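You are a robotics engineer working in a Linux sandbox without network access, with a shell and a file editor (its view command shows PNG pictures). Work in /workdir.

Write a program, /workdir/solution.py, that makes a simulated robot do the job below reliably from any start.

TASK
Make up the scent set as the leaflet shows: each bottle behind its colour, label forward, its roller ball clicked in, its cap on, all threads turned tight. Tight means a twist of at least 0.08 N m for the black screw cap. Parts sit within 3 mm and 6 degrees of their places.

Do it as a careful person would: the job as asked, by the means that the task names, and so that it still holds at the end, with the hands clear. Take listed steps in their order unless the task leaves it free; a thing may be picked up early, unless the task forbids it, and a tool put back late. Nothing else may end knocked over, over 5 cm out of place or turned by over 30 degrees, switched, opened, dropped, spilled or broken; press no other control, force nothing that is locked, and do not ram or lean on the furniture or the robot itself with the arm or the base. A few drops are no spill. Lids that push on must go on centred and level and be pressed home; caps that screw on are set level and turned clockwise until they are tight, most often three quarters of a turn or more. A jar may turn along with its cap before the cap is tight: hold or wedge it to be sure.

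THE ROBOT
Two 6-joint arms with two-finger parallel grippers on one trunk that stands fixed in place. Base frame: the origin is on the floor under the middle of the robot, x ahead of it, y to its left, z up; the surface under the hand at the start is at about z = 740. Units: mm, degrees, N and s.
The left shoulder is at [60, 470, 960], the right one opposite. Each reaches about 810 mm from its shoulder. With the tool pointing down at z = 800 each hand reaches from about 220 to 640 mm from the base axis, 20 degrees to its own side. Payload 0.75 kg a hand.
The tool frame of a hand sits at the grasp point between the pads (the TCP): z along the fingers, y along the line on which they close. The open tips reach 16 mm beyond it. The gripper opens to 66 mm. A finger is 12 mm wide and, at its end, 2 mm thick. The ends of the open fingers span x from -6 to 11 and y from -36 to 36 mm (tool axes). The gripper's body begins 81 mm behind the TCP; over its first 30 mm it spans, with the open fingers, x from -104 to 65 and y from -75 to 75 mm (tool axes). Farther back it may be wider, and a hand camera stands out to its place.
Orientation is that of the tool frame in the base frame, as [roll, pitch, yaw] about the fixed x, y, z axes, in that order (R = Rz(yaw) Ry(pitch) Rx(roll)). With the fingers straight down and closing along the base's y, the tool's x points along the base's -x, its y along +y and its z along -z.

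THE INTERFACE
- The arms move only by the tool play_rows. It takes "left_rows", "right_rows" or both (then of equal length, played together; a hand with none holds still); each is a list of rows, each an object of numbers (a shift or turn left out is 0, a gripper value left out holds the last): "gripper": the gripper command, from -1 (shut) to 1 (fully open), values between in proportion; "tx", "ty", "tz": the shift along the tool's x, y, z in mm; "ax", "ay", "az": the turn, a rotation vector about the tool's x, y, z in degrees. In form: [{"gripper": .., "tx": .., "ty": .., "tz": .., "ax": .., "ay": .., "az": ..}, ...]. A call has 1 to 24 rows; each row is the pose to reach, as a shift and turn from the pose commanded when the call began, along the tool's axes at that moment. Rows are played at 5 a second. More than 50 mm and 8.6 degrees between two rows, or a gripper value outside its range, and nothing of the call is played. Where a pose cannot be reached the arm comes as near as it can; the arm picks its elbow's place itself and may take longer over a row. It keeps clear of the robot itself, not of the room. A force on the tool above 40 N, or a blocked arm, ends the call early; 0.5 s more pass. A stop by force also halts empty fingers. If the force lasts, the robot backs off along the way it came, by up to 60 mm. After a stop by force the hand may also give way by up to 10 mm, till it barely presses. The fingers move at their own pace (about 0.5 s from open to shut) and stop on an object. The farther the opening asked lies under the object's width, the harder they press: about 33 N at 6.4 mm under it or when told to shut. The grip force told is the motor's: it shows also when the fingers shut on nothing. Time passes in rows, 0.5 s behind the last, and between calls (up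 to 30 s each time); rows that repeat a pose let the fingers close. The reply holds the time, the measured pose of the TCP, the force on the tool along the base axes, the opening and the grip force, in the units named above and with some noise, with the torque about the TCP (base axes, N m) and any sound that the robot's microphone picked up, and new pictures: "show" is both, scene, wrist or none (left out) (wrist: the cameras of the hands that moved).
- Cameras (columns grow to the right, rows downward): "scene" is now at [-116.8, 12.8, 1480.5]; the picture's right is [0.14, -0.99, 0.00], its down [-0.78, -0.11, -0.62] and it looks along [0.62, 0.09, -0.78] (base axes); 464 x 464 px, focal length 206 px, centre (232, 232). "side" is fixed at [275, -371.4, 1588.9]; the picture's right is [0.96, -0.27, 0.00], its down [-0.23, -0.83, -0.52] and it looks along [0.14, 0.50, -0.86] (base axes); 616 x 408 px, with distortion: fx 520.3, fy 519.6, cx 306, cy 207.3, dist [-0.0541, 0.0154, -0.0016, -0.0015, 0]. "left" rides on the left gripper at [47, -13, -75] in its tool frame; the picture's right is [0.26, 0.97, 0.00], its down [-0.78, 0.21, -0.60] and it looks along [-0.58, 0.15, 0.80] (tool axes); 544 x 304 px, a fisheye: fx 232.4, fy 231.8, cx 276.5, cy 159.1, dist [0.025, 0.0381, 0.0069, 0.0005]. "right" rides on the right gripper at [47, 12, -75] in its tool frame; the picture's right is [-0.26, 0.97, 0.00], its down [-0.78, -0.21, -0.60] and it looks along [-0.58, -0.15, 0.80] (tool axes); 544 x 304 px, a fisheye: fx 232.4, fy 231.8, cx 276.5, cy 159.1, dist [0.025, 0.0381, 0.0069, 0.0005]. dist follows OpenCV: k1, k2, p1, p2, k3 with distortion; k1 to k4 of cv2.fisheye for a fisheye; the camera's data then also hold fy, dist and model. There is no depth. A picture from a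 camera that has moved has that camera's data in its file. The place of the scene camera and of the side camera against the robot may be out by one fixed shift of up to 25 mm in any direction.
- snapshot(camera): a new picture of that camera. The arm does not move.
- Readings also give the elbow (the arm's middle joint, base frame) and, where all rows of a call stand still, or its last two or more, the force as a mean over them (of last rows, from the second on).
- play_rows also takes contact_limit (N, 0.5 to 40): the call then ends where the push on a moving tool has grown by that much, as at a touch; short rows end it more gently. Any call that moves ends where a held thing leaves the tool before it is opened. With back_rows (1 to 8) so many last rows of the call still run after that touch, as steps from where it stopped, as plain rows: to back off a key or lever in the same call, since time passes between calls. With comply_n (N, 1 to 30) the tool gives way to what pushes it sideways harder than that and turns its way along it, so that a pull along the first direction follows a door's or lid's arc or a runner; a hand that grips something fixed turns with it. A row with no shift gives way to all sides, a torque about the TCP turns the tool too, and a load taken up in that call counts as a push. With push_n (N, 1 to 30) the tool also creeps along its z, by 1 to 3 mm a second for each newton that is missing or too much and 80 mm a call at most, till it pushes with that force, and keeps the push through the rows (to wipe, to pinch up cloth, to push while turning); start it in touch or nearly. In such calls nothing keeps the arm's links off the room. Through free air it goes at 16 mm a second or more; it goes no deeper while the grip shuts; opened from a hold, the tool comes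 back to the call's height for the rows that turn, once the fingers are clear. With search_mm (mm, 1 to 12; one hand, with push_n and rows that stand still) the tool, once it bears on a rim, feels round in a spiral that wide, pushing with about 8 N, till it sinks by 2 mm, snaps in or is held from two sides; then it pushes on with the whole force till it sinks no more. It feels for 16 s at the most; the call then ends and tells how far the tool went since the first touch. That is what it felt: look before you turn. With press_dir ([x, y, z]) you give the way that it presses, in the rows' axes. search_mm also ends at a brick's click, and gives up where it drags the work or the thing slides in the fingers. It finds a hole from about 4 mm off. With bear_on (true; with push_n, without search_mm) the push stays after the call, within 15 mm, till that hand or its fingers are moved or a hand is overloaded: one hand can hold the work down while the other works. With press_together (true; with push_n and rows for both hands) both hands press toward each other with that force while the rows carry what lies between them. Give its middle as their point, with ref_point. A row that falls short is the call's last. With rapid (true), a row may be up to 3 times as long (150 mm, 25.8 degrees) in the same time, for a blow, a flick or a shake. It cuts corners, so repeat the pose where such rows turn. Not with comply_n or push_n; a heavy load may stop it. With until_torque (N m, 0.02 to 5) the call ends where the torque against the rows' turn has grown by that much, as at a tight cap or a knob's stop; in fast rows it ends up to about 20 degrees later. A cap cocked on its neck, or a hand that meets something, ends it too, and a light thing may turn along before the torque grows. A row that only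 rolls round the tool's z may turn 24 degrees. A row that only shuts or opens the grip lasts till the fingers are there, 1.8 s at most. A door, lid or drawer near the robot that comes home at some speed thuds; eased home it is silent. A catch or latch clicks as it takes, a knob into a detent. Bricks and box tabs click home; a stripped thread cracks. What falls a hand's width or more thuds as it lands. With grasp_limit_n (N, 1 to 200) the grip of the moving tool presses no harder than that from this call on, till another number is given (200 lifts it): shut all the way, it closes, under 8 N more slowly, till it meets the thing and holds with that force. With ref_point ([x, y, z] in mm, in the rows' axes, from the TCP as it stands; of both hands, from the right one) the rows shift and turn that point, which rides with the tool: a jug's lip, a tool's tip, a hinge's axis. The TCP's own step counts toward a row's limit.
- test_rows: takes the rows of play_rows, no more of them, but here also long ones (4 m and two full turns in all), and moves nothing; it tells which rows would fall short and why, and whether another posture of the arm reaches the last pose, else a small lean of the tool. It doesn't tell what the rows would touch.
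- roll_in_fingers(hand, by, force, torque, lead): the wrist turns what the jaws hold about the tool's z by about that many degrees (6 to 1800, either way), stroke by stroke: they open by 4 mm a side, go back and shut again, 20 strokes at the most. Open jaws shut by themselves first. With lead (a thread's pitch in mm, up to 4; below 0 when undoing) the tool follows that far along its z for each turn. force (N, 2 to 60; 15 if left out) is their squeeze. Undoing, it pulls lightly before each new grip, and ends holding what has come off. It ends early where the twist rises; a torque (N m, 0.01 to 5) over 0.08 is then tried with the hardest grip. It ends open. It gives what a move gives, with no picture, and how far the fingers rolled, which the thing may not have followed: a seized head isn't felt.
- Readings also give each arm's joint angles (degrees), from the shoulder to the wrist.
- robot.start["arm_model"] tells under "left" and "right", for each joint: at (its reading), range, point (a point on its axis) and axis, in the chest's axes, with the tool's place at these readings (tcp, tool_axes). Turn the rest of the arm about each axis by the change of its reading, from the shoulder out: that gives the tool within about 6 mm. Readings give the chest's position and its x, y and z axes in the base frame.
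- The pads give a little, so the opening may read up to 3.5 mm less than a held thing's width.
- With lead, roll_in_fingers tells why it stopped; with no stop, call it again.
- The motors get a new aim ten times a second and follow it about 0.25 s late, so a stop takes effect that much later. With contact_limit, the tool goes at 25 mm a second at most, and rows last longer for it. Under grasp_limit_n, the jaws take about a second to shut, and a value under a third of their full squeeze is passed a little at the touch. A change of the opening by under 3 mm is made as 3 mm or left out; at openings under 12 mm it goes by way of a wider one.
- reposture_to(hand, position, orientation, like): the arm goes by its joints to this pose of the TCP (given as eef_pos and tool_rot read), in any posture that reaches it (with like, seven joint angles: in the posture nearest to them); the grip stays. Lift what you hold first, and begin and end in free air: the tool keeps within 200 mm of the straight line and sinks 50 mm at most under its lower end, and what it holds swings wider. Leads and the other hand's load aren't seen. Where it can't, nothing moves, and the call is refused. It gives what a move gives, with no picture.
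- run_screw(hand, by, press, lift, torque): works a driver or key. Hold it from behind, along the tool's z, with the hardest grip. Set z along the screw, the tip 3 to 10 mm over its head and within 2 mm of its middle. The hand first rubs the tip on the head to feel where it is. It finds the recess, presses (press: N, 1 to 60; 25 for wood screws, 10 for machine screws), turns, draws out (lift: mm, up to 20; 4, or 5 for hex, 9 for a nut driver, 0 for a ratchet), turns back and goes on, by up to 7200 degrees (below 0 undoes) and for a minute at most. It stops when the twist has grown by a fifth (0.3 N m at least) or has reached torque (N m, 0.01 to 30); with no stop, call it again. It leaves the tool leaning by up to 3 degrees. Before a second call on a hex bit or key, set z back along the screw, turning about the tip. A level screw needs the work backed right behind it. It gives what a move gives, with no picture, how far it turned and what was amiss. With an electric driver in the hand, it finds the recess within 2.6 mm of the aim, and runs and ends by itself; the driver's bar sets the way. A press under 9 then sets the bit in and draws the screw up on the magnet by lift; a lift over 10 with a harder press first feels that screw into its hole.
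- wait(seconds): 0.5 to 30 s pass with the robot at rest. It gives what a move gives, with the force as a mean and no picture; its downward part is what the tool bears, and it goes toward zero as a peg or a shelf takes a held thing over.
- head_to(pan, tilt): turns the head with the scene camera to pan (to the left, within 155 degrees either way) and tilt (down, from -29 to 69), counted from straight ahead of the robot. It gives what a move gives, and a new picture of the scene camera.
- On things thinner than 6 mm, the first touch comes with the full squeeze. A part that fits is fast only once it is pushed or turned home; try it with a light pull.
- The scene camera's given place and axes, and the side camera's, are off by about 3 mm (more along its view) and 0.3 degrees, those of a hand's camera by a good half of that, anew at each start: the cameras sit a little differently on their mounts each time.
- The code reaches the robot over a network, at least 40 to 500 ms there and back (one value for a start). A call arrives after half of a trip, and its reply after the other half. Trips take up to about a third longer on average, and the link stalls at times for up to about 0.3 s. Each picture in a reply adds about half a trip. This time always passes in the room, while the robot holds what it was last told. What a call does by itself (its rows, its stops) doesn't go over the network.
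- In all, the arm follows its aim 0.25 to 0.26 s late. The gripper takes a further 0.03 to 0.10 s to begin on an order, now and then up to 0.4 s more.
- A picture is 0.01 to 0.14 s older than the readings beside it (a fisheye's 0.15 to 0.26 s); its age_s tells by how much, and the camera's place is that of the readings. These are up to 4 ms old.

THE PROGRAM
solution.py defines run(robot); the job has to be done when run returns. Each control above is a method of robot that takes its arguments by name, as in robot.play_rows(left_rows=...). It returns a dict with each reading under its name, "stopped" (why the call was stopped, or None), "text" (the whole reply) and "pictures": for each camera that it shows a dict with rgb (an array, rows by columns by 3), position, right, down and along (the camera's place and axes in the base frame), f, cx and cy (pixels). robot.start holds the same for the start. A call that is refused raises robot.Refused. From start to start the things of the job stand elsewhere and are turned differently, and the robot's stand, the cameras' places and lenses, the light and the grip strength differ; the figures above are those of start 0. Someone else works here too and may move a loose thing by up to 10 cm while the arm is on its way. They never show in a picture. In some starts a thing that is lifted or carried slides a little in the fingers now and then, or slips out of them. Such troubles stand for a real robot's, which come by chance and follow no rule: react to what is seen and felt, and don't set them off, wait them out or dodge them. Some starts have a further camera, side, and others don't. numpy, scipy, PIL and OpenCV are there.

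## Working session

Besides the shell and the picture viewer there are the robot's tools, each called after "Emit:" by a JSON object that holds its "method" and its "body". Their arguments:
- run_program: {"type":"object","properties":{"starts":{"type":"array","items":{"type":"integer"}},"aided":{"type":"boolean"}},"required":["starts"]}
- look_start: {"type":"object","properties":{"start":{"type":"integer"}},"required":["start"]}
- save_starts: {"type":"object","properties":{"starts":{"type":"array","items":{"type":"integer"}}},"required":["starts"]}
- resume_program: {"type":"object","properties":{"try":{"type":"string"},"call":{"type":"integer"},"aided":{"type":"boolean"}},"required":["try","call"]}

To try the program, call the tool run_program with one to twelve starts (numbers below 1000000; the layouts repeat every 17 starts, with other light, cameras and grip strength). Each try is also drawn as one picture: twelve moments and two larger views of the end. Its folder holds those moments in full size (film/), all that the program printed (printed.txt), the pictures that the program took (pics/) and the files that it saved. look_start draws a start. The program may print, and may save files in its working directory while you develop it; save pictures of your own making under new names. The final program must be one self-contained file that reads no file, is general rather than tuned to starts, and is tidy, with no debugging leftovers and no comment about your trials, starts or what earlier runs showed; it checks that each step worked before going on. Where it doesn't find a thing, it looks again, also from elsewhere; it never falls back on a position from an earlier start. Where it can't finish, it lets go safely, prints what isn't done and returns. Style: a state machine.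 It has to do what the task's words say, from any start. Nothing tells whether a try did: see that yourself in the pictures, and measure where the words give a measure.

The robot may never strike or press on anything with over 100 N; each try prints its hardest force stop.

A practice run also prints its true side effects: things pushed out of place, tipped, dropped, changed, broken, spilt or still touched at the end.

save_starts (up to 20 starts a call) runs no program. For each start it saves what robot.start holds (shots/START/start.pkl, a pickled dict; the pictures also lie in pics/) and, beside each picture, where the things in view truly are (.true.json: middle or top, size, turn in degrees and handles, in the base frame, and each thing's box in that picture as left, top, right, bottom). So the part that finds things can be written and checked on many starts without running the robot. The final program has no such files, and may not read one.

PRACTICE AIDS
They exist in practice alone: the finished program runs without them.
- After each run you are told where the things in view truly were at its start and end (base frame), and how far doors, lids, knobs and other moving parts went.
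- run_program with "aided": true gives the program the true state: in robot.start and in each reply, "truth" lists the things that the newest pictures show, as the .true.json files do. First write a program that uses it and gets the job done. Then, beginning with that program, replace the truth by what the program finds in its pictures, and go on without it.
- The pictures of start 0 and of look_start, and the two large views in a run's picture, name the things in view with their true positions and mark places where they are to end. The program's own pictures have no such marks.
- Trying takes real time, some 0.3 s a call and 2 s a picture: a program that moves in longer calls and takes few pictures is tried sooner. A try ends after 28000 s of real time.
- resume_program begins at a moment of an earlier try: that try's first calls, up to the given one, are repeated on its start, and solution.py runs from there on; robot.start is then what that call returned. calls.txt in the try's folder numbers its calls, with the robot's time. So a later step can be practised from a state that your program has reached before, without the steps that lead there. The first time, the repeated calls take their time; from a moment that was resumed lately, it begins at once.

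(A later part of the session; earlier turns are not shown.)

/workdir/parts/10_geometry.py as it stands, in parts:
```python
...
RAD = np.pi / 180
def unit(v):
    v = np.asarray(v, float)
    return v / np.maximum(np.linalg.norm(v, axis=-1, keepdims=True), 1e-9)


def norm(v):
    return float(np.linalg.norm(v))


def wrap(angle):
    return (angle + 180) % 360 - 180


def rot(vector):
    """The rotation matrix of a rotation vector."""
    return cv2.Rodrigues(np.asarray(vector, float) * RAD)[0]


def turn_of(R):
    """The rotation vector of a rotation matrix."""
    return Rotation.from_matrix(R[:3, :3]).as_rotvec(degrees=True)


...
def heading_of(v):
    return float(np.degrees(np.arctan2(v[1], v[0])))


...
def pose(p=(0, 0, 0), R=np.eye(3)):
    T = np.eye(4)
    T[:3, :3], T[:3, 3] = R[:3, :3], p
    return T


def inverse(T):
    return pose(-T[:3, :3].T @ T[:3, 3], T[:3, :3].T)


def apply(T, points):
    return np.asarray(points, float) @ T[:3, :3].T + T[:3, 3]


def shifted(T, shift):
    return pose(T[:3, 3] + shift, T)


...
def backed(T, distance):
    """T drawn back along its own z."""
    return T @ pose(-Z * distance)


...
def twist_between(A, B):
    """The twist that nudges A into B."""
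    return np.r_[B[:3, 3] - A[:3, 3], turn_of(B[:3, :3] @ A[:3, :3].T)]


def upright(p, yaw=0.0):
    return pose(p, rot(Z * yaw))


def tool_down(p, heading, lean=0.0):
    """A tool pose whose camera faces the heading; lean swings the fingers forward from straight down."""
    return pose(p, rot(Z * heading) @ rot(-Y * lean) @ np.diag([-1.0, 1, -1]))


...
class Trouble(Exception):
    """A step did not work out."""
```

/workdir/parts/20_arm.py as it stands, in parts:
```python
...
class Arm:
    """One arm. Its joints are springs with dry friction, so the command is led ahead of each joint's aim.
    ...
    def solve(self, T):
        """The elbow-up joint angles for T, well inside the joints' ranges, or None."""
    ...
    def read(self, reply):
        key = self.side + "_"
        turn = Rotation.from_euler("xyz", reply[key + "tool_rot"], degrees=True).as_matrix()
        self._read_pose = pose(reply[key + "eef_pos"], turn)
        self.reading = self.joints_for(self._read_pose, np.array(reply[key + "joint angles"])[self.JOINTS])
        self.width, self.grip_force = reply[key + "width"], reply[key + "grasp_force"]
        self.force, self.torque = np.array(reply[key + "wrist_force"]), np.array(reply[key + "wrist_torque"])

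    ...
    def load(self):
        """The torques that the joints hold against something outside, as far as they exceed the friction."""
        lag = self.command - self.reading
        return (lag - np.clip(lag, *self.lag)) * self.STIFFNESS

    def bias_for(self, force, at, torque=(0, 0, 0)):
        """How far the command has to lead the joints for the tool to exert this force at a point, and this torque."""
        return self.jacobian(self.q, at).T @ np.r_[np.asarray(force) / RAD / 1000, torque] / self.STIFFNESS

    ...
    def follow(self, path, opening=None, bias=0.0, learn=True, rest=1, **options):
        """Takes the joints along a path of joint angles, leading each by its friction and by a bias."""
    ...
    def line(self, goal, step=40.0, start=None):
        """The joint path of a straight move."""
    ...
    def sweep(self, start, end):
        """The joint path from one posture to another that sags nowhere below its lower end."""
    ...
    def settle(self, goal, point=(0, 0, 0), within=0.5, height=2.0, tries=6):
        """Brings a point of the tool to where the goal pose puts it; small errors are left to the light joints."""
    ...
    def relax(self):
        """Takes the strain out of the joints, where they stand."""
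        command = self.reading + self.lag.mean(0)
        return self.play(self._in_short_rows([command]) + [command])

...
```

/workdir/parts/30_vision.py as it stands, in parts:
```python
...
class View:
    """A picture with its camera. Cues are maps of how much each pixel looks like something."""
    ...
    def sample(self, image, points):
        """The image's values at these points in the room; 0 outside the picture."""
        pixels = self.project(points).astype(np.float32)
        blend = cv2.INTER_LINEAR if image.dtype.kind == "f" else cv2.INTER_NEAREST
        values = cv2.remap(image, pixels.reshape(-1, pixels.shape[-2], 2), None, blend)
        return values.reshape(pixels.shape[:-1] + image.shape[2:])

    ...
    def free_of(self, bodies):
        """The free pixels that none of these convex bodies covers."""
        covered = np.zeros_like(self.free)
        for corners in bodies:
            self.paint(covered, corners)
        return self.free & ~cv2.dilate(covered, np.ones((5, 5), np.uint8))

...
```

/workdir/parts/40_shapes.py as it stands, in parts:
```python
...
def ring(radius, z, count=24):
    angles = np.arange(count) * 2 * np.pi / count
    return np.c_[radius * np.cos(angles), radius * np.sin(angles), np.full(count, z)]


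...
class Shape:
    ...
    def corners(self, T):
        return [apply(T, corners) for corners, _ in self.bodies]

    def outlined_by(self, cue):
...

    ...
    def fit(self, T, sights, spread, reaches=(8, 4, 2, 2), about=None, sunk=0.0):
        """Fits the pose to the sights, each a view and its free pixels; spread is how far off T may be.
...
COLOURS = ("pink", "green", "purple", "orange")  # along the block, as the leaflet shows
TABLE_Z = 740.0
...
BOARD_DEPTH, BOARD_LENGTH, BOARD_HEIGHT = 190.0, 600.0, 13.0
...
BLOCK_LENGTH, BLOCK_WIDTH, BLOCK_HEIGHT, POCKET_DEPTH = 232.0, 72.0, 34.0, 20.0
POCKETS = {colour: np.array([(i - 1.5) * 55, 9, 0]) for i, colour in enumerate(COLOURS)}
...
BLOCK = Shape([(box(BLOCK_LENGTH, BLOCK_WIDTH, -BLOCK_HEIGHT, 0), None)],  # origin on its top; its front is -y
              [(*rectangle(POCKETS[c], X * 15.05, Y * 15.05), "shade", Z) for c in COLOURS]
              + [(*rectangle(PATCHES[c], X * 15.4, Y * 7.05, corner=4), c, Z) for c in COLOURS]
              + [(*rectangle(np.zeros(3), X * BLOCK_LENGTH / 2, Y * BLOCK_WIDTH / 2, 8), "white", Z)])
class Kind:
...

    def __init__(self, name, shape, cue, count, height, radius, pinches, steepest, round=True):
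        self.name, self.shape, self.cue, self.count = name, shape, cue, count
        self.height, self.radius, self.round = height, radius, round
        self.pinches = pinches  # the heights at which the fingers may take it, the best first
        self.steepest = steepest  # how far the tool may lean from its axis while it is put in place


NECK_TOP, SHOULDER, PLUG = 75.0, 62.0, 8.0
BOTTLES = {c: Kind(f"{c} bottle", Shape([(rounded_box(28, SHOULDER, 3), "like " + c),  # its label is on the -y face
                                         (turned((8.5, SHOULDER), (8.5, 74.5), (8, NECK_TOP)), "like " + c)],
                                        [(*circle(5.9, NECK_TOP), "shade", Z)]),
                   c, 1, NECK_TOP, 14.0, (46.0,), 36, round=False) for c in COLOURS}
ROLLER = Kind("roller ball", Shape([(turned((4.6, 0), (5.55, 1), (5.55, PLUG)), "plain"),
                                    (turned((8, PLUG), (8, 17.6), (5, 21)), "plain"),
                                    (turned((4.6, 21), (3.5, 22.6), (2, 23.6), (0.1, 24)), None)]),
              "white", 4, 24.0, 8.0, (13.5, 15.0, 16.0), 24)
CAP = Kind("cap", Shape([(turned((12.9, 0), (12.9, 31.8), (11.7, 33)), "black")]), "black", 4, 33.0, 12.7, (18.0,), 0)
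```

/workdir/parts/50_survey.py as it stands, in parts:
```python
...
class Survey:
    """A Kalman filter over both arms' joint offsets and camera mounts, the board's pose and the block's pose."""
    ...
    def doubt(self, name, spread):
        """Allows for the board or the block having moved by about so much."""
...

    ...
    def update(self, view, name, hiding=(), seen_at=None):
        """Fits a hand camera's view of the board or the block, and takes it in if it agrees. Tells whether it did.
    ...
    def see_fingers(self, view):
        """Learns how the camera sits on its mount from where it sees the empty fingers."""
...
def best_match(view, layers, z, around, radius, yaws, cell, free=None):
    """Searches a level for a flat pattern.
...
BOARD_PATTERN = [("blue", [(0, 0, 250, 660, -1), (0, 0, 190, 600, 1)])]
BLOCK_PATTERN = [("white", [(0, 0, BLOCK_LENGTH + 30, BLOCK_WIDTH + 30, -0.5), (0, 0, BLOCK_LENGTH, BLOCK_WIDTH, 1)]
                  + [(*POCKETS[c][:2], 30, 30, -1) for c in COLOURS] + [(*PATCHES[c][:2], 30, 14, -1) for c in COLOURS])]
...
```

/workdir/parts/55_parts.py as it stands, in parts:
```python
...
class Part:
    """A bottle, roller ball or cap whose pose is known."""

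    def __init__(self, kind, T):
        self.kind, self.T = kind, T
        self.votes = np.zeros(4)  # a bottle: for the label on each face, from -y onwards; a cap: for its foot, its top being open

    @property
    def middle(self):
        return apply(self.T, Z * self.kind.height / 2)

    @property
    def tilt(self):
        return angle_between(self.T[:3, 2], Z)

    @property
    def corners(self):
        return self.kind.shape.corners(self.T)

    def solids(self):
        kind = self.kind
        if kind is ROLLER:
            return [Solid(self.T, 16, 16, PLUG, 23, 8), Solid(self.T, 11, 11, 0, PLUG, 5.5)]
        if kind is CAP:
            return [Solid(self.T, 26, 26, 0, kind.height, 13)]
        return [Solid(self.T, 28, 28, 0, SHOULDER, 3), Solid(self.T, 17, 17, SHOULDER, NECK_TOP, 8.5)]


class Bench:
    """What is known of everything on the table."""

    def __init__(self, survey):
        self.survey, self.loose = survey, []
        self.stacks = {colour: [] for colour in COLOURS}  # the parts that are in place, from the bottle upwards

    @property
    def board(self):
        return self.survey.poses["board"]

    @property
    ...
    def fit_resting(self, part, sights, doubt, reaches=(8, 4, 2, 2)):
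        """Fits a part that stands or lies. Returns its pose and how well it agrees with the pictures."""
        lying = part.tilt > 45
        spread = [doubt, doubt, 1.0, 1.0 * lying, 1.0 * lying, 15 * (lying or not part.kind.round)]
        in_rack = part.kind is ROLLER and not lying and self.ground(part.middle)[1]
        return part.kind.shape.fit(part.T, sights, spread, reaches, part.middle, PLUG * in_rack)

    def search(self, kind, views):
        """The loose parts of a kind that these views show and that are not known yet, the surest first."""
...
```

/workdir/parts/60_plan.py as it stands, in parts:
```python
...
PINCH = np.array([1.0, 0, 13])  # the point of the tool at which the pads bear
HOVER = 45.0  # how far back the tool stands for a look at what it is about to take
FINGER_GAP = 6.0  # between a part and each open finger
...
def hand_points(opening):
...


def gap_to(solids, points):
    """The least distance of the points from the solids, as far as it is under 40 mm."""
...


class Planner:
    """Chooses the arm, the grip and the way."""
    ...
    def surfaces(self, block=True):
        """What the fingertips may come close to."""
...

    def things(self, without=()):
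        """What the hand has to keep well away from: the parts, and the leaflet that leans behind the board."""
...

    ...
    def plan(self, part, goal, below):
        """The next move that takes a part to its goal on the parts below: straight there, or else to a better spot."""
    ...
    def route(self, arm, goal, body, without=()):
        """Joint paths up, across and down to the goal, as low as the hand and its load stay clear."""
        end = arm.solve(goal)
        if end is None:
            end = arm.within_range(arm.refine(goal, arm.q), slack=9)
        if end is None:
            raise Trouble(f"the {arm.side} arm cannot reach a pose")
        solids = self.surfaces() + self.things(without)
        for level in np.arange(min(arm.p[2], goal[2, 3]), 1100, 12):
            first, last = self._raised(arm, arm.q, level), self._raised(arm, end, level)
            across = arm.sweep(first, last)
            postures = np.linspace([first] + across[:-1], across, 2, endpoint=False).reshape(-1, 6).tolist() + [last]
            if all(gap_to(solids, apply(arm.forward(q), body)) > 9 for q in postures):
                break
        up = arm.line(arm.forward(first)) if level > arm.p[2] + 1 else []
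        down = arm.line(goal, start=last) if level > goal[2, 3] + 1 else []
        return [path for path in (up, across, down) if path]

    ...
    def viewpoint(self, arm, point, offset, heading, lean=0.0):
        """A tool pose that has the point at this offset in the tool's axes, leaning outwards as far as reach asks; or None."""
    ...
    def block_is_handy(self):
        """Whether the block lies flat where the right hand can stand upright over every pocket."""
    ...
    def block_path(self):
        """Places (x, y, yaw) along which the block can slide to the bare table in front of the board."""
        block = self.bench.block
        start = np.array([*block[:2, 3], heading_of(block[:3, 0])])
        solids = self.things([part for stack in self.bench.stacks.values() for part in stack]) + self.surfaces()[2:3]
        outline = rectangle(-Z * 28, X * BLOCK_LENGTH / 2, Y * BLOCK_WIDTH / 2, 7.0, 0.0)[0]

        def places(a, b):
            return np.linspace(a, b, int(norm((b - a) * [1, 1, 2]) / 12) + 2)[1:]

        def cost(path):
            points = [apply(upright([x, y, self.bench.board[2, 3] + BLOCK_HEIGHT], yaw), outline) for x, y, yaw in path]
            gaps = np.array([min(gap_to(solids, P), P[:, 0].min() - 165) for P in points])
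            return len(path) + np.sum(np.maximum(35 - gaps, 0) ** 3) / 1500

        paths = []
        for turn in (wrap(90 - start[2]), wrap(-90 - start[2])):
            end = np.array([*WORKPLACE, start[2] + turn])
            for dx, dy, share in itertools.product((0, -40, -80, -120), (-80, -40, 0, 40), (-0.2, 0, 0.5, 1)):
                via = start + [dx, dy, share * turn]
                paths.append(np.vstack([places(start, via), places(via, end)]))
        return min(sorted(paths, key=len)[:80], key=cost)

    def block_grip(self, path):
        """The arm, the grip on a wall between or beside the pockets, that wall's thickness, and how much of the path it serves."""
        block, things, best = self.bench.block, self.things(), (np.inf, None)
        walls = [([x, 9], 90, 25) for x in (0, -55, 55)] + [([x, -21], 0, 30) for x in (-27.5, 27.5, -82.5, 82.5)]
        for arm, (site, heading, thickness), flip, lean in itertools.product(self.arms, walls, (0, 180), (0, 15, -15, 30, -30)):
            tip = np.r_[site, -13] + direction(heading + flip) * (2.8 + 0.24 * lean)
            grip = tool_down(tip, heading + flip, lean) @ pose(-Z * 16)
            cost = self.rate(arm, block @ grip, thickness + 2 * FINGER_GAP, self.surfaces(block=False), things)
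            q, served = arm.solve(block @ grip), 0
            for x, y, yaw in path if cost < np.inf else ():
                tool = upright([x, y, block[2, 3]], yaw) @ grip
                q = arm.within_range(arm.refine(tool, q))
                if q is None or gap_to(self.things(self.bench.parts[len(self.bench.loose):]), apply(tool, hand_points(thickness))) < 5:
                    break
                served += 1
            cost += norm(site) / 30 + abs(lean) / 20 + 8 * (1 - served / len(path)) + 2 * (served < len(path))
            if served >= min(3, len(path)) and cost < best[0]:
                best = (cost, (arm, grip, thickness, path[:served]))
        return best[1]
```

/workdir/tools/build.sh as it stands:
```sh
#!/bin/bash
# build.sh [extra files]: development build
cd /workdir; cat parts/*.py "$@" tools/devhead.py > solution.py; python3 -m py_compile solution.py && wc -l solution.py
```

```bash
cd /workdir && python3 - <<'E'
p='parts/60_plan.py';s=open(p).read()
s=s.replace('''        return [path for path in (up, across, down) if path]''','''        return up, across, down''')
s=s.replace('''gap_to(self.things(self.bench.parts[len(self.bench.loose):]), apply(tool, hand_points(thickness))) < 5''','''gap_to(things, apply(tool, hand_points(thickness))) < 5''')
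s=s.replace('''        block, things, best = self.bench.block, self.things(), (np.inf, None)''','''        block, things, best = self.bench.block, self.things(self.bench.placed), (np.inf, None)''')
s=s.replace('''self.surfaces(block=False), things)''','''self.surfaces(block=False), self.things())''')
s=s.replace('''self.things([part for stack in self.bench.stacks.values() for part in stack]) + self.surfaces()[2:3]''','''self.things(self.bench.placed) + self.surfaces()[2:3]''')
open(p,'w').write(s)
p='parts/55_parts.py';s=open(p).read()
s=s.replace('''    @property
    def parts(self):
        return self.loose + [part for stack in self.stacks.values() for part in stack]
''','''    @property
    def placed(self):
        return [part for stack in self.stacks.values() for part in stack]

    @property
    def parts(self):
        return self.loose + self.placed

    def place_for(self, kind, colour):
        """Where a part of this colour's bottle belongs."""
        if not kind.round:
            return self.block @ pose(POCKETS[colour] - Z * POCKET_DEPTH)
        return self.stacks[colour][0].T @ pose(Z * (NECK_TOP - PLUG if kind is ROLLER else SHOULDER))
''')
s=s.replace('''        self.votes = np.zeros(4)  # a bottle: for the label on each face, from -y onwards; a cap: for its foot, its top being open
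''','''        self.votes = np.zeros(len(kind.aliases))  # for each of the poses that share its outline
''')
s=s.replace('''    def solids(self):
        kind = self.kind
''','''    @property
    def sure(self):
        """Whether it is known which face bears the label, or which end is open."""
        return len(self.votes) == 1 or self.votes[0] - self.votes[1:].max() > 0.6

    def marks(self):
        """For each alias, the middle of the face that would bear the label or the opening, and that face's normal."""
        middle, normal = (np.zeros(3), -Z) if self.kind is CAP else (np.array([0, -14, 43]), -Y)
        return [(apply(self.T @ alias, middle), (self.T @ alias)[:3, :3] @ normal) for alias in self.kind.aliases]

    def read_marks(self, view, free):
        """Lets a view vote on where the label or the opening is, and renames the axes to suit."""
        if len(self.votes) == 1:
            return
        for i, (alias, (middle, normal)) in enumerate(zip(self.kind.aliases, self.marks())):
            facing = unit(view.eye - middle) @ normal
            points = apply(self.T @ alias, MOUTH_POINTS if self.kind is CAP else LABEL_POINTS)
            seen = view.sample(free, points) > 0
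            if facing < 0.27 or seen.mean() < 0.7 or norm(view.eye - middle) > 280:
                continue
            if self.kind is CAP:
                inner, rim = np.split(view.sample(view.value, points), 2)
                evidence = (0.47 - np.median(inner) / max(np.median(rim), 0.01)) / 0.12
            else:
                evidence = (0.18 - np.median(view.sample(view.saturation, points)[seen])) / 0.07
            self.votes[i] += np.clip(evidence, -1, 1) * min(1, facing / 0.5)
        best = int(np.argmax(self.votes))
        self.T, self.votes = self.T @ self.kind.aliases[best], np.roll(self.votes, -best)

    def solids(self):
        kind = self.kind
''')
open(p,'w').write(s)
p='parts/40_shapes.py';s=open(p).read()
s=s.replace('''    def __init__(self, name, shape, cue, count, height, radius, pinches, steepest, round=True):
        self.name, self.shape, self.cue, self.count = name, shape, cue, count
        self.height, self.radius, self.round = height, radius, round
''','''    def __init__(self, name, shape, cue, count, height, radius, pinches, steepest, aliases):
        self.name, self.shape, self.cue, self.count = name, shape, cue, count
        self.height, self.radius = height, radius
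        self.aliases = aliases  # the changes of pose that leave its outline as it is
        self.round = len(aliases) < 4
''')
s=s.replace('''c, 1, NECK_TOP, 14.0, (46.0,), 36, round=False) for c in COLOURS}''','''c, 1, NECK_TOP, 14.0, (46.0,), 36, [upright(np.zeros(3), yaw) for yaw in (0, 90, 180, 270)]) for c in COLOURS}''')
s=s.replace('''(13.5, 15.0, 16.0), 24)''','''(13.5, 15.0, 16.0), 24, [pose()])''')
s=s.replace('''"black", 4, 33.0, 12.7, (18.0,), 0)''','''"black", 4, 33.0, 12.7, (18.0,), 0,
           [pose(), pose(Z * 33, rot(Y * 180))])
LABEL_POINTS = np.array([[x, -14, z] for x in np.linspace(-8, 8, 5) for z in np.linspace(33, 53, 6)])
MOUTH_POINTS = np.vstack([ring(2.5, 0, 8), ring(5.5, 0, 16), ring(11.2, 0, 24)])  # first the opening, then its rim''')
open(p,'w').write(s)
E
cat > parts/65_hand.py <<'E'
# ---------------------------------------------------------------- handling

class Hand:
    """An arm with its camera and with the part that it holds."""

    def __init__(self, arm, planner):
        self.arm, self.planner, self.bench = arm, planner, planner.bench
        self.held, self.in_hand = None, None  # the part, and its pose in the tool's axes
        self.parked = False

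    def look(self):
        return View(self.arm.robot.snapshot(camera=self.arm.side)["pictures"][self.arm.side], self.arm)

    def go(self, path, opening=None, **options):
        """Follows a joint path through free air."""
        self.parked = False
        reply = self.arm.follow(path, opening, **options)
        self.check_hold()
        if reply["stopped"]:
            raise Trouble(f"the {self.arm.side} arm was stopped: {reply['stopped']}")

    def move(self, goal, step=40.0, opening=None):
        self.go(self.arm.line(goal, step), opening)

    def travel(self, goal, opening=None):
        """Goes to a pose, over whatever stands in between."""
        body = hand_points(max(self.arm.width, opening or 0))
        if self.held:
            body = np.vstack([body] + self.held.kind.shape.corners(self.in_hand))
        up, across, down = self.planner.route(self.arm, goal, body)
        if up:
            self.go(up)
        self.go(across, opening)
        if down:
            self.move(goal)

    def park(self):
        if not self.parked:
            self.travel(tool_down([330, 440 * self.arm.sign, 990], 0))
            self.parked = True

    def view_of(self, point, distance, heading, lean=0.0):
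        """A view of a point from about this far beyond the fingers; None if the arm cannot get there."""
        goal = self.planner.viewpoint(self.arm, point, np.array([-0.15 * distance, 0, distance]), heading, lean)
        if goal is None:
            return None
        self.travel(goal, None if self.held else Arm.FULL_OPENING)
        return self.look()

    def heading_to(self, point):
        return heading_of(point - self.arm.shoulder)

    # holding

    def check_hold(self):
        if self.held and self.arm.width < min(2 * self.held.kind.radius - 8, 7):
            name, self.held = self.held.kind.name, None
            raise Trouble(f"the {name} is no longer between the fingers")

    def take(self, part, grip):
        """Comes down along the tool's axis on a part that has just been seen, and lifts it."""
        arm, tool = self.arm, part.T @ grip
        self.move(backed(tool, 18))
        arm.settle(backed(tool, 18), PINCH, within=1.0, height=3.0, tries=3)
        self.move(tool, step=9)
        arm.settle(tool, PINCH, within=0.7, height=1.0)
        arm.grip(0)
        if not 2 * part.kind.radius - 6 < arm.width < 2 * part.kind.radius + 2:
            self.release(2 * part.kind.radius)
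            raise Trouble(f"the fingers did not close on the {part.kind.name}")
        in_hand = inverse(arm.T) @ part.T
        self.held, self.in_hand = part, shifted(in_hand, -Y * apply(in_hand, apply(grip, PINCH))[1])
        self.bench.loose.remove(part)
        self.move(shifted(arm.T, Z * 30), step=12)

    def see_held(self, view):
        """Measures how the part sits between the fingers."""
        shape, sights = self.held.kind.shape.outlined_by("any"), [(view.in_hand(), view.free)]
        T, score = shape.fit(self.in_hand, sights, [1.5, 0.4, 0.7, 1, 2, 1.5], (4, 2, 2), PINCH)
        self.in_hand = T
        return score

    def tool_for(self, target):
        """The tool pose that puts the held part at the target; a round part keeps the turn about its axis that it has."""
        if self.held.kind.round:
            now = self.arm.T @ self.in_hand
            target = pose(target[:3, 3], rot(np.cross(now[:3, 2], target[:3, 2]) / RAD) @ now[:3, :3])
        return target @ inverse(self.in_hand)

    def lower(self, target, above, depth):
        """Centres the held part this far above the target, and lowers it to this depth below it. Returns how far it is short."""
        arm, tool, foot = self.arm, self.tool_for(target), self.in_hand[:3, 3]
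        self.move(shifted(tool, Z * above), step=12)
        arm.settle(shifted(tool, Z * above), foot, within=0.3, height=1.5)
        arm.follow(arm.line(shifted(tool, -Z * depth), 5), learn=False)
        self.check_hold()
        return apply(arm.T, foot)[2] - target[2, 3]

    def release(self, width):
        """Opens the fingers a little beyond this width and backs away. Returns the part, at the pose where it was left."""
        arm, part = self.arm, self.held
        if part:
            part.T, self.held = arm.T @ self.in_hand, None
        arm.relax()
        arm.grip(width + 2 * FINGER_GAP)
        self.move(backed(arm.T, HOVER), step=15)
        return part

    def drag(self, grip, path):
        """Slides the block, which the fingers hold by a wall, along places (x, y, yaw). Returns whether it got to the last."""
        arm, survey = self.arm, self.bench.survey
        metric, effort, index = np.array([1, 1, 60 * RAD]), 4.0, 0  # a turn counts as the way that the block's weight goes
        first = self.bench.block
        tilt = turn_of(first[:3, :3] @ rot(-Z * heading_of(first[:3, 0])))
        held = inverse(arm.T) @ first

        def place():
            block = arm.T @ held
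            return np.r_[block[:2, 3], path[index][2] + wrap(heading_of(block[:3, 0]) - path[index][2])]

        for _ in range(3 * len(path)):
            now = place()
            while index < len(path) - 1 and norm((path[index] - now) * metric) < 18:
                index += 1
            step = (path[index] - now) * metric
            if norm(step) < 5 or effort > 22:
                break
            way, block = unit(step), arm.T @ held
            goal = now + way * min(norm(step), 25) / metric
            goal = pose([*goal[:2], block[2, 3]], rot(tilt * (1 - index / len(path))) @ rot(Z * goal[2]))
            bias = arm.bias_for([*(effort * way[:2]), 5.0], block[:3, 3], Z * effort * way[2] * 0.06)
            arm.follow(arm.line(goal @ inverse(held), 8), bias=bias, learn=False, rest=0)
            if arm.width < 15:
                break
            gone = (place() - now) * metric @ way
            effort = max(1.0, effort + np.clip((min(norm(step), 25) - gone) / 14, -2, 1.5))
            view = self.look()
            seen, score = BLOCK.fit(arm.T @ held, [(view, view.free)], [2, 2, 2, 4, 4, 3], (10, 5, 2, 2), apply(arm.T, PINCH))
            print("drag", index, len(path), place(), "gone", round(gone, 1), "effort", round(effort, 1), arm.force, round(score, 2), twist_between(arm.T @ held, seen))
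            if score > 0.6:
                held = inverse(arm.T) @ seen
        arm.relax()
        survey.place("block", arm.T @ held, [4, 4, 4, 4, 4, 4])
        return norm((path[-1] - place()) * metric) < 12


E
cat > parts/70_job.py <<'E'
# ---------------------------------------------------------------- the job

class Job:
    """The state machine. Each state is a method that returns the next one."""

    def __init__(self, robot):
        self.robot = robot
        self.arms = [Arm(robot, "left"), Arm(robot, "right")]
        self.survey = Survey(self.arms)
        self.bench = Bench(self.survey)
        self.planner = Planner(self.bench, self.arms)
        self.hands = [Hand(arm, self.planner) for arm in self.arms]
        self.hand = self.colour = self.kind = self.part = self.move = None
        self.state = "orient"

    def run(self):
        while self.state:
            self.step()

    def step(self):
        self.state = getattr(self, self.state)()

    def use(self, arm):
        """Gives the room to one arm."""
        self.hand = self.hands[self.arms.index(arm)]
        self.hands[1 - self.arms.index(arm)].park()
        return self.hand

    # getting to know the table

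    def orient(self):
        """Finds the board and the block with the scene camera."""
        for hand in self.hands:
            arm = hand.arm
            self.survey.see_fingers(View(self.robot.start["pictures"][arm.side], arm))
            hand.go(arm.sweep(arm.q, arm.solve(tool_down([330, 440 * arm.sign, 990], 0))))
            hand.parked = True
        view = View(self.robot.snapshot(camera="scene")["pictures"]["scene"])
        board, board_score = best_match(view, BOARD_PATTERN, TABLE_Z + BOARD_HEIGHT, (480, 70), 200, range(-30, 31, 2), 6)
        block, block_score = best_match(view, BLOCK_PATTERN, board[2, 3] + BLOCK_HEIGHT, (430, 70), 230, range(0, 360, 5), 4)
        print("scene", board_score, block_score)
        self.survey.place("board", board, [15, 15, 0.3, 0.1, 0.1, 2])
        self.survey.place("block", block, [15, 15, 2, 3, 3, 4])
        return "take_stock"

    def measure_block(self, hand, looks):
        """Fits the block, and with it the arm, to views from these headings and distances. Returns how many agreed."""
        agreed = 0
        for heading, distance in looks:
            block = self.bench.block
            view = hand.view_of(block[:3, 3], distance, hand.heading_to(block[:3, 3]) + heading * hand.arm.sign)
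            if view is None:
                continue
            hiding = [corners for part in self.bench.parts for corners in part.corners]
            seen_at = None
            if not agreed:
                yaws = heading_of(block[:3, 0]) + np.arange(-12, 13, 2)
                seen_at, score = best_match(view, BLOCK_PATTERN, block[2, 3], block[:3, 3], 80, yaws, 2.5, view.free_of(hiding))
                print("match", score, twist_between(block, seen_at))
            if self.survey.update(view, "block", hiding, seen_at):
                agreed += 1
                self.survey.update(view, "board", hiding + BLOCK.corners(self.bench.block))
            print("block", agreed, hand.arm.offsets, self.bench.block[:3, 3])
        return agreed

    def take_stock(self):
        """Calibrates each arm on the block, and finds the parts at its end of the board."""
        for arm, kinds in zip(self.arms, (BOTTLES.values(), (CAP, ROLLER))):
            hand = self.use(arm)
            self.measure_block(hand, [(0, 150), (70, 100), (-70, 100)])
            middle = apply(self.bench.board, [0, 220 * arm.sign, 15 + 10 * arm.sign])
            views = [view for view in (hand.view_of(middle, 150, heading * arm.sign, 15) for heading in (-80, 0, 80)) if view]
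            for view in views:
                print("board", self.survey.update(view, "board", BLOCK.corners(self.bench.block)))
            for kind in kinds:
                self.bench.loose += self.bench.search(kind, views)[:kind.count]
            for part in self.bench.loose:
                for view, free in self.bench.sights(part, views):
                    part.read_marks(view, free)
        for part in self.bench.loose:
            print(part.kind.name, part.middle, round(part.tilt), part.votes)
        return "choose"

    def choose(self):
        """Goes by the leaflet: the block, then all bottles, all roller balls and all caps."""
        if not self.planner.block_is_handy():
            return "slide_block"
        for level, colour in itertools.product(range(3), COLOURS):
            if len(self.bench.stacks[colour]) == level:
                self.colour, self.kind = colour, (BOTTLES[colour], ROLLER, CAP)[level]
                parts = [part for part in self.bench.loose if part.kind is self.kind]
                if not parts:
                    raise Trouble("no part")
                self.part = min(parts, key=lambda part: part.middle[0] + 2 * part.tilt)
                return "fetch" if self.part.sure else "examine"
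        return "finish"

    def slide_block(self):
        """Draws the heavy block along the table to where both hands can work on it."""
        path = self.planner.block_path()
        chosen = self.planner.block_grip(path)
        if chosen is None:
            raise Trouble("no grip on the block is within reach")
        arm, grip, thickness, path = chosen
        hand = self.use(arm)
        hand.travel(backed(self.bench.block @ grip, HOVER + 10), thickness + 2 * FINGER_GAP)
        self.survey.doubt("block", [1, 1, 0.5, 0.3, 0.3, 0.5])
        print("hover", self.survey.update(hand.look(), "block"))
        tool = self.bench.block @ grip
        hand.move(backed(tool, 20))
        arm.settle(backed(tool, 20), PINCH, within=1.0, height=3.0)
        hand.move(tool, step=10)
        arm.grip(0)
        print("width", arm.width, twist_between(tool, arm.T))
        print("arrived", hand.drag(grip, path))
        hand.release(thickness)
        self.survey.doubt("board", [2, 2, 0, 0, 0, 0.4])
        self.measure_block(hand, [(0, 110), (70, 90)])
        print(self.bench.block, self.planner.block_is_handy())
        return "choose"

    # fetching

    def refit(self, part, view, doubt=5.0):
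        """Corrects a loose part's pose by a close view. Tells whether the part is there."""
        sights = self.bench.sights(part, [view])
        T, score = self.bench.fit_resting(part, sights, doubt, (12, 6, 3, 2)) if sights else (None, 0)
        print("refit", part.kind.name, round(score, 2), twist_between(part.T, T))
        if score < 0.55:
            return False
        part.T = T
        part.read_marks(*sights[0])
        return True

    def examine(self):
        """Looks at the faces that have not been seen, to find a bottle's label or a cap's opening."""
        part = self.part
        hand = self.use(min(self.arms, key=lambda arm: norm(arm.shoulder - part.middle)))
        for _ in range(4):
            faces = [(vote, normal) for vote, (_, normal) in zip(part.votes, part.marks()) if normal[2] > -0.5]
            normal = max(faces, key=lambda face: face[0] - 0.01 * abs(wrap(heading_of(-face[1]) - hand.heading_to(part.middle))) / 18)[1]
            view = hand.view_of(part.middle, 70, heading_of(-normal), 15)
            if view and not self.refit(part, view):
                raise Trouble("lost")
            print("examine", part.votes)
            if part.sure:
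                return "fetch"
        raise Trouble("unsure")

    def fetch(self):
        """Picks up the part in a grip that suits its next move."""
        part, below = self.part, self.bench.stacks[self.colour]
        self.move = move = self.planner.plan(part, self.bench.place_for(self.kind, self.colour), below)
        if move is None:
            raise Trouble(f"the {part.kind.name} is out of reach")
        hand, expected = self.use(move.arm), part.T
        hand.travel(backed(part.T @ move.grip, HOVER), 2 * (part.kind.radius + FINGER_GAP))
        if not self.refit(part, hand.look()):
            raise Trouble("lost")
        change = twist_between(expected, part.T)
        if norm(change[:3]) > 6 or norm(change[3:]) > 15:
            return "choose"
        hand.take(part, move.grip)
        print("took", part.kind.name, hand.arm.width, hand.in_hand[:3, 3], inverse(move.grip)[:3, 3])
        if norm(move.target[:3, 3] - self.bench.place_for(self.kind, self.colour)[:3, 3]) > 1:
            return "set_down"
        return {ROLLER: "click_roller", CAP: "screw_cap"}.get(self.kind, "seat_bottle")

    def carry(self, height):
        """Brings the part to this height over its target, and sees how it sits in the fingers. Returns the view."""
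        hand = self.hand
        hand.travel(shifted(self.move.target @ self.move.grip, Z * height))
        view, before = hand.look(), hand.in_hand
        print("held", round(hand.see_held(view), 2), twist_between(before, hand.in_hand))
        return view

    def set_down(self):
        hand = self.hand
        self.carry(20)
        print("short", hand.lower(self.move.target, 6, 1.5))
        part = hand.release(2 * self.kind.radius)
        part.T = self.move.target
        self.bench.loose.append(part)
        return "choose"

    # assembling

    def seat_bottle(self):
        hand = self.hand
        view = self.carry(POCKET_DEPTH + 22)
        hiding = [corners for part in self.bench.parts for corners in part.corners] + self.kind.shape.corners(view.tool @ hand.in_hand)
        block, score = BLOCK.fit(self.bench.block, [(view, view.free_of(hiding))], [3, 3, 0.7, 0.3, 0.3, 1.5])
        print("block", round(score, 2), twist_between(self.bench.block, block))
        target = block @ pose(POCKETS[self.colour] - Z * POCKET_DEPTH)
        print("short", hand.lower(target, POCKET_DEPTH + 4, 3), hand.arm.force)
        part = hand.release(2 * self.kind.radius)
        part.T = target
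        self.refit(part, hand.look(), 1.5)
        print("in block", (inverse(block) @ part.T)[:3, 3], part.votes)
        self.bench.stacks[self.colour].append(part)
        return "choose"

    def click_roller(self):
        return None

    def screw_cap(self):
        return None

    def finish(self):
        for hand in self.hands:
            hand.park()


def run(robot):
    Job(robot).run()
E
cat > tools/devhead.py <<'E'


# ================================================================ development harness
import pickle, time, traceback, glob, io, builtins
np.set_printoptions(precision=2, suppress=True, linewidth=200)
OUT = open("out.txt", "w")
LOG, STATES = [], []
def say(*a):
    builtins.print(f"[{len(LOG)}]", *[round(float(x), 2) if isinstance(x, (float, np.floating)) else x for x in a], file=OUT, flush=True)
print = say
class Recorder:
    def __init__(self, robot):
        self._robot, self.start, self.Refused = robot, robot.start, robot.Refused
        self.last = robot.start
    def __getattr__(self, name):
        def call(**kw):
            try:
                d = getattr(self._robot, name)(**kw)
            except self.Refused as e:
                LOG.append((name, kw, {"refused": str(e)})); say("REFUSED", name, e); raise
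            LOG.append((name, kw, d)); self.last = d
            if d.get("stopped"): say("STOPPED", name, d["stopped"])
            if d.get("sound") or d.get("sounds"): say("SOUND", d.get("sound") or d.get("sounds"))
            return d
        return call
def _named():
    return {"robot": None, **{k.name: k for k in [*BOTTLES.values(), ROLLER, CAP]}, **{n: v for n, v in globals().items() if isinstance(v, type) and v.__module__ == Job.__module__}}
def freeze(job):
    ids = {id(v): k for k, v in _named().items() if v is not None}; ids[id(job.robot)] = "robot"
    f = io.BytesIO(); p = pickle.Pickler(f); p.persistent_id = lambda o: ids.get(id(o)); p.dump(job); return f.getvalue()
def thaw(blob, robot):
    names = {**_named(), "robot": robot}
    u = pickle.Unpickler(io.BytesIO(blob)); u.persistent_load = names.get; return u.load()
def run(robot):
    rec = Recorder(robot)
    try:
        if globals().get("RESUME") and robot.start["time"] > 1:
            job = thaw(base64.b64decode(RESUME), rec); say("resumed in", job.state, robot.start["time"])
        else:
            job = Job(rec)
        if "experiment" in globals(): return experiment(job, rec)
        while job.state and job.state != globals().get("STOP_AT"):
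            STATES.append((len(LOG), job.state, freeze(job))); say("==", job.state, job.colour, "t=%.0f" % rec.last.get("time", 0))
            job.step()
    except Exception:
        traceback.print_exc(file=OUT); traceback.print_exc()
    finally:
        OUT.flush()
        try: STATES.append((len(LOG), job.state, freeze(job)))
        except Exception: pass
        pickle.dump((robot.start, LOG), open("log.pkl", "wb")); pickle.dump(STATES, open("states.pkl", "wb"))
E
cat > tools/resume.py <<'E'
# resume.py RUN CALL : writes exp/resume.py with the job's state at that call
import pickle,sys,glob,base64
S=pickle.load(open(glob.glob(f'/workdir/runs/{sys.argv[1]}*/states.pkl')[0],'rb'))
n,state,blob=[s for s in S if s[0]==int(sys.argv[2])][-1 if len(sys.argv)<4 else int(sys.argv[3])]
open('/workdir/exp/resume.py','w').write(f'\nimport base64\nRESUME = {base64.b64encode(blob)!r}\n');print(n,state,len(blob))
E
tools/build.sh
```

```text
1691 solution.py
```

Emit:
{"method": "run_program", "body": {"starts": [0], "aided": true}}

```text
start 0: the program ran to its end; ended at 172 s after 107 calls; force stops 0; side effects: none; picture: runs/011_start0/film.png
truly, at the start (base frame, mm): marble tester block middle [440.0, 108.0, 769.0], turned 13.0 degrees; pink scent bottle middle [420.0, 325.0, 790.0], turned -96.0 degrees; green scent bottle middle [500.0, 266.0, 790.0], turned 153.0 degrees; purple scent bottle middle [405.0, 269.0, 790.0], turned 75.0 degrees; orange scent bottle middle [510.0, 327.0, 790.0], turned -93.0 degrees; roller ball middle [408.0, -105.0, 768.0], turned -89.0 degrees; black screw cap middle [401.0, -171.0, 769.0], turned -89.0 degrees; roller ball middle [452.0, -104.0, 768.0], turned -89.0 degrees; black screw cap middle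 [451.0, -181.0, 769.0], turned -89.0 degrees; roller ball middle [496.0, -103.0, 768.0], turned -89.0 degrees; black screw cap middle [501.0, -168.0, 769.0], turned -89.0 degrees; roller ball middle [540.0, -102.0, 768.0], turned -89.0 degrees; black screw cap middle [551.0, -179.0, 769.0], turned -89.0 degrees; blue work board middle [470.0, 76.0, 752.0], turned -89.0 degrees
truly, at the end (base frame, mm): marble tester block middle [262.0, -20.0, 757.0], turned 89.0 degrees; pink scent bottle middle [257.0, -115.0, 812.0], turned 90.0 degrees; green scent bottle middle [446.0, 134.0, 791.0], turned 134.0 degrees; purple scent bottle middle [405.0, 269.0, 790.0], turned 75.0 degrees; orange scent bottle middle [509.0, 327.0, 790.0], turned -93.0 degrees; roller ball middle [408.0, -105.0, 768.0], turned -89.0 degrees; black screw cap middle [401.0, -171.0, 769.0], turned -89.0 degrees; roller ball middle [452.0, -104.0, 768.0], turned -89.0 degrees; black screw cap middle [451.0, -181.0, 769.0], turned -89.0 degrees; roller ball middle [496.0, -103.0, 768.0], turned -89.0 degrees; black screw cap middle [501.0, -168.0, 769.0], turned -89.0 degrees; roller ball middle [540.0, -102.0, 768.0], turned -89.0 degrees; black screw cap middle [551.0, -179.0, 769.0], turned -89.0 degrees; blue work board middle [470.0, 76.0, 752.0], turned -89.0 degrees; scent set leaflet middle [707.0, 86.0, 873.0], turned -83.0 degrees; yellow t-shirt middle [702.0, -384.0, 778.0], its own corners (two of the hem, then the upper outer ends) [[784.0, -374.0, 745.0], [713.0, -387.0, 745.0], [656.0, -283.0, 745.0], [761.0, -457.0, 745.0]], the middle of its top edge [617.0, -362.0, 747.0], 20% lying open
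Traceback (most recent call last):
  File "solution.py", line 1684, in run
    job.step()
    ~~~~~~~~^^
  File "solution.py", line 1446, in step
    self.state = getattr(self, self.state)()
                 ~~~~~~~~~~~~~~~~~~~~~~~~~^^
  File "solution.py", line 1615, in seat_bottle
    view = self.carry(POCKET_DEPTH + 22)
  File "solution.py", line 1597, in carry
    hand.travel(shifted(self.move.target @ self.move.grip, Z * height))
    ~~~~~~~~~~~^^^^^^^^^^^^^^^^^^^^^^^^^^^^^^^^^^^^^^^^^^^^^^^^^^^^^^^^
  File "solution.py", line 1312, in travel
    self.go(across, opening)
    ~~~~~~~^^^^^^^^^^^^^^^^^
  File "solution.py", line 1297, in go
    self.check_hold()
    ~~~~~~~~~~~~~~~^^
  File "solution.py", line 1337, in check_hold
    raise Trouble(f"the {name} is no longer between the fingers")
<run_path>.Trouble: the green bottle is no longer between the fingers
```

```bash
cd /workdir && cat runs/011_start0/out.txt | cut -c1-190 | head -90; tail -5 runs/011_start0/calls.txt | cut -c1-300
```

```text
[0] == orient None t=0
[3] scene 0.46 0.38
[3] == take_stock None t=0
[5] match 0.74 [-15.  -32.5   0.    0.    0.    0. ]
[5] block 1 [-0.59 -0.08  0.02 -3.78  1.34  0.26] [446.98 121.23 786.93]
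[7] block 2 [-0.55 -0.07 -0.01 -3.65  1.46  0.54] [445.91 121.02 786.95]
[9] block 3 [-0.52 -0.   -0.05 -3.88  1.52  0.47] [446.3  122.02 786.57]
[15] board True
[15] board True
[15] board True
[18] match 0.56 [-12.5  -15.     0.     0.3    1.14  -8.  ]
[18] block 1 [ 1.44 -0.07 -0.24 -3.2  -0.77 -4.81] [439.76 111.95 786.52]
[20] block 2 [ 1.62 -0.01 -0.4  -3.61 -0.45 -4.34] [439.18 110.88 786.67]
[22] block 3 [ 1.56  0.1  -0.29 -3.61 -0.79 -4.44] [439.32 110.97 786.52]
[28] board True
[28] board True
[28] board True
[28] pink bottle [420.48 336.47 790.37] 0 [ 0.63 -1.    0.   -0.83]
[28] green bottle [502.58 279.14 791.21] 0 [ 0.81 -1.93 -0.91  0.  ]
[28] purple bottle [407.16 279.45 791.02] 0 [ 0.57 -1.   -0.58 -0.68]
[28] orange bottle [511.   341.02 790.19] 0 [ 1.59 -1.    0.   -0.72]
[28] cap [ 404.43 -169.09  768.14] 0 [ 0. -3.]
[28] cap [ 556.54 -176.71  768.33] 0 [ 0. -2.]
[28] cap [ 455.18 -179.81  768.63] 0 [ 0. -3.]
[28] cap [ 505.21 -166.38  768.86] 0 [ 0. -3.]
[28] roller ball [ 454.65 -102.04  769.69] 0 [0.]
[28] roller ball [ 543.45 -101.    768.05] 0 [0.]
[28] roller ball [ 410.7  -103.27  769.14] 0 [0.]
[28] roller ball [ 498.42 -101.45  768.8 ] 0 [0.]
[28] == choose None t=0
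[28] == slide_block None t=0
[31] hover True
[37] width 25.4 [ 0.77 -2.63 -1.05  0.2  -0.07  0.29]
[39] drag 1 23 [419.73  95.31  19.42] gone 25.3 effort 3.6 [ 18.7 -15.5 -11.2] 0.85 [ 0.17  0.11  0.01  0.1   0.38 -0.05]
[41] drag 4 23 [393.18  81.83  31.4 ] gone 31.2 effort 3.1 [ 17.9 -16.2 -12.4] 0.91 [-0.36 -0.44 -0.58  1.45 -0.98 -0.2 ]
[43] drag 7 23 [370.73  71.74  43.04] gone 26.0 effort 2.7 [ 17.6 -16.  -12.7] 0.91 [-0.09 -0.05 -0.1   1.32 -0.88 -0.36]
[45] drag 10 23 [348.35  57.22  53.33] gone 28.2 effort 2.4 [ 17.7 -15.2 -12.4] 0.88 [-0.01 -0.45  0.04  1.81 -0.96 -0.04]
[47] drag 13 23 [323.51  36.62  62.95] gone 33.3 effort 1.8 [  4.1  -2.2 -13.5] 0.89 [-0.24 -0.05 -0.31  0.79 -1.26  0.35]
[49] drag 16 23 [298.77  14.83  72.08] gone 33.4 effort 1.1 [-8.2 14.2 -5.3] 0.88 [-0.56  0.64 -1.93 -5.45  3.13  0.65]
[51] drag 19 23 [278.92  -6.36  81.12] gone 29.9 effort 1.0 [-8.3 19.6 -7.5] 0.84 [ 0.65  0.16 -0.14  0.15 -0.14 -0.11]
[53] drag 22 23 [261.12 -27.25  89.82] gone 29.4 effort 1.0 [-9.  21.4 -7.4] 0.82 [-0.27  0.23 -0.15 -0.1  -0.06  0.16]
[54] arrived True
[59] match 0.61 [-2.5   7.5   0.   -0.45  0.28  0.  ]
[59] block 1 [ 0.85  0.26 -0.39 -3.79  1.26  1.1 ] [261.91 -20.52 775.67]
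[61] block 2 [ 0.86  0.25 -0.36 -3.85  1.25  1.15] [261.79 -20.39 775.34]
[61] [[  0.    -1.    -0.   261.79]
 [  1.     0.     0.01 -20.39]
 [ -0.01  -0.     1.   775.34]
 [  0.     0.     0.     1.  ]] True
[61] == choose None t=0
[61] == fetch pink t=0
[63] refit pink bottle 0.99 [-1.84 -8.88  1.04 -0.   -0.   -1.76]
[63] == choose pink t=0
[63] == fetch pink t=0
[65] refit pink bottle 0.98 [-0.03 -0.11  0.22 -0.   -0.    1.55]
[75] took pink bottle 26.8 [12.77  0.14 57.29] [10.56  0.   57.99]
[75] == seat_bottle pink t=124
[80] held 0.91 [ 0.37 -0.68  0.11  0.77  0.16  0.33]
[80] block 0.99 [-0.93  0.89 -0.26  0.08  0.   -0.08]
[88] short 20.36 [ 0.7 -1.2 20.6]
[92] refit pink bottle 0.15 [ 3.98  0.09  0.11 -0.    0.    3.35]
[92] in block [-82.5   9.  -20. ] [ 0.63 -2.7   0.   -0.83]
[92] == choose pink t=0
[92] == fetch green t=0
[94] refit green bottle 1.0 [-3.54 -9.98 -0.05  0.   -0.   -2.15]
[94] == choose green t=0
[94] == fetch green t=0
[96] refit green bottle 0.97 [-0.38 -0.11  0.14  0.   -0.    0.37]
[106] took green bottle 26.8 [14.09 -0.07 56.86] [10.56  0.   57.99]
[106] == seat_bottle green t=170
[107] STOPPED play_rows stopped in row 6 (left hand): the held thing left the tool; the commanded pose is now the measured one
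Traceback (most recent call last):
  File "solution.py", line 1684, in run
    job.step()
    ~~~~~~~~^^
  File "solution.py", line 1446, in step
    self.state = getattr(self, self.state)()
                 ~~~~~~~~~~~~~~~~~~~~~~~~~^^
  File "solution.py", line 1615, in seat_bottle
    view = self.carry(POCKET_DEPTH + 22)
  File "solution.py", line 1597, in carry
    hand.travel(shifted(self.move.target @ self.move.grip, Z * height))
    ~~~~~~~~~~~^^^^^^^^^^^^^^^^^^^^^^^^^^^^^^^^^^^^^^^^^^^^^^^^^^^^^^^^
  File "solution.py", line 1312, in travel
    self.go(across, opening)
    ~~~~~~~^^^^^^^^^^^^^^^^^
  File "solution.py", line 1297, in go
    self.check_hold()
    ~~~~~~~~~~~~~~~^^
  File "solution.py", line 1337, in check_hold
103 165.8 s play_rows
104 166.8 s play_rows
105 168.1 s play_rows
106 169.7 s play_rows
107 172.2 s play_rows
```

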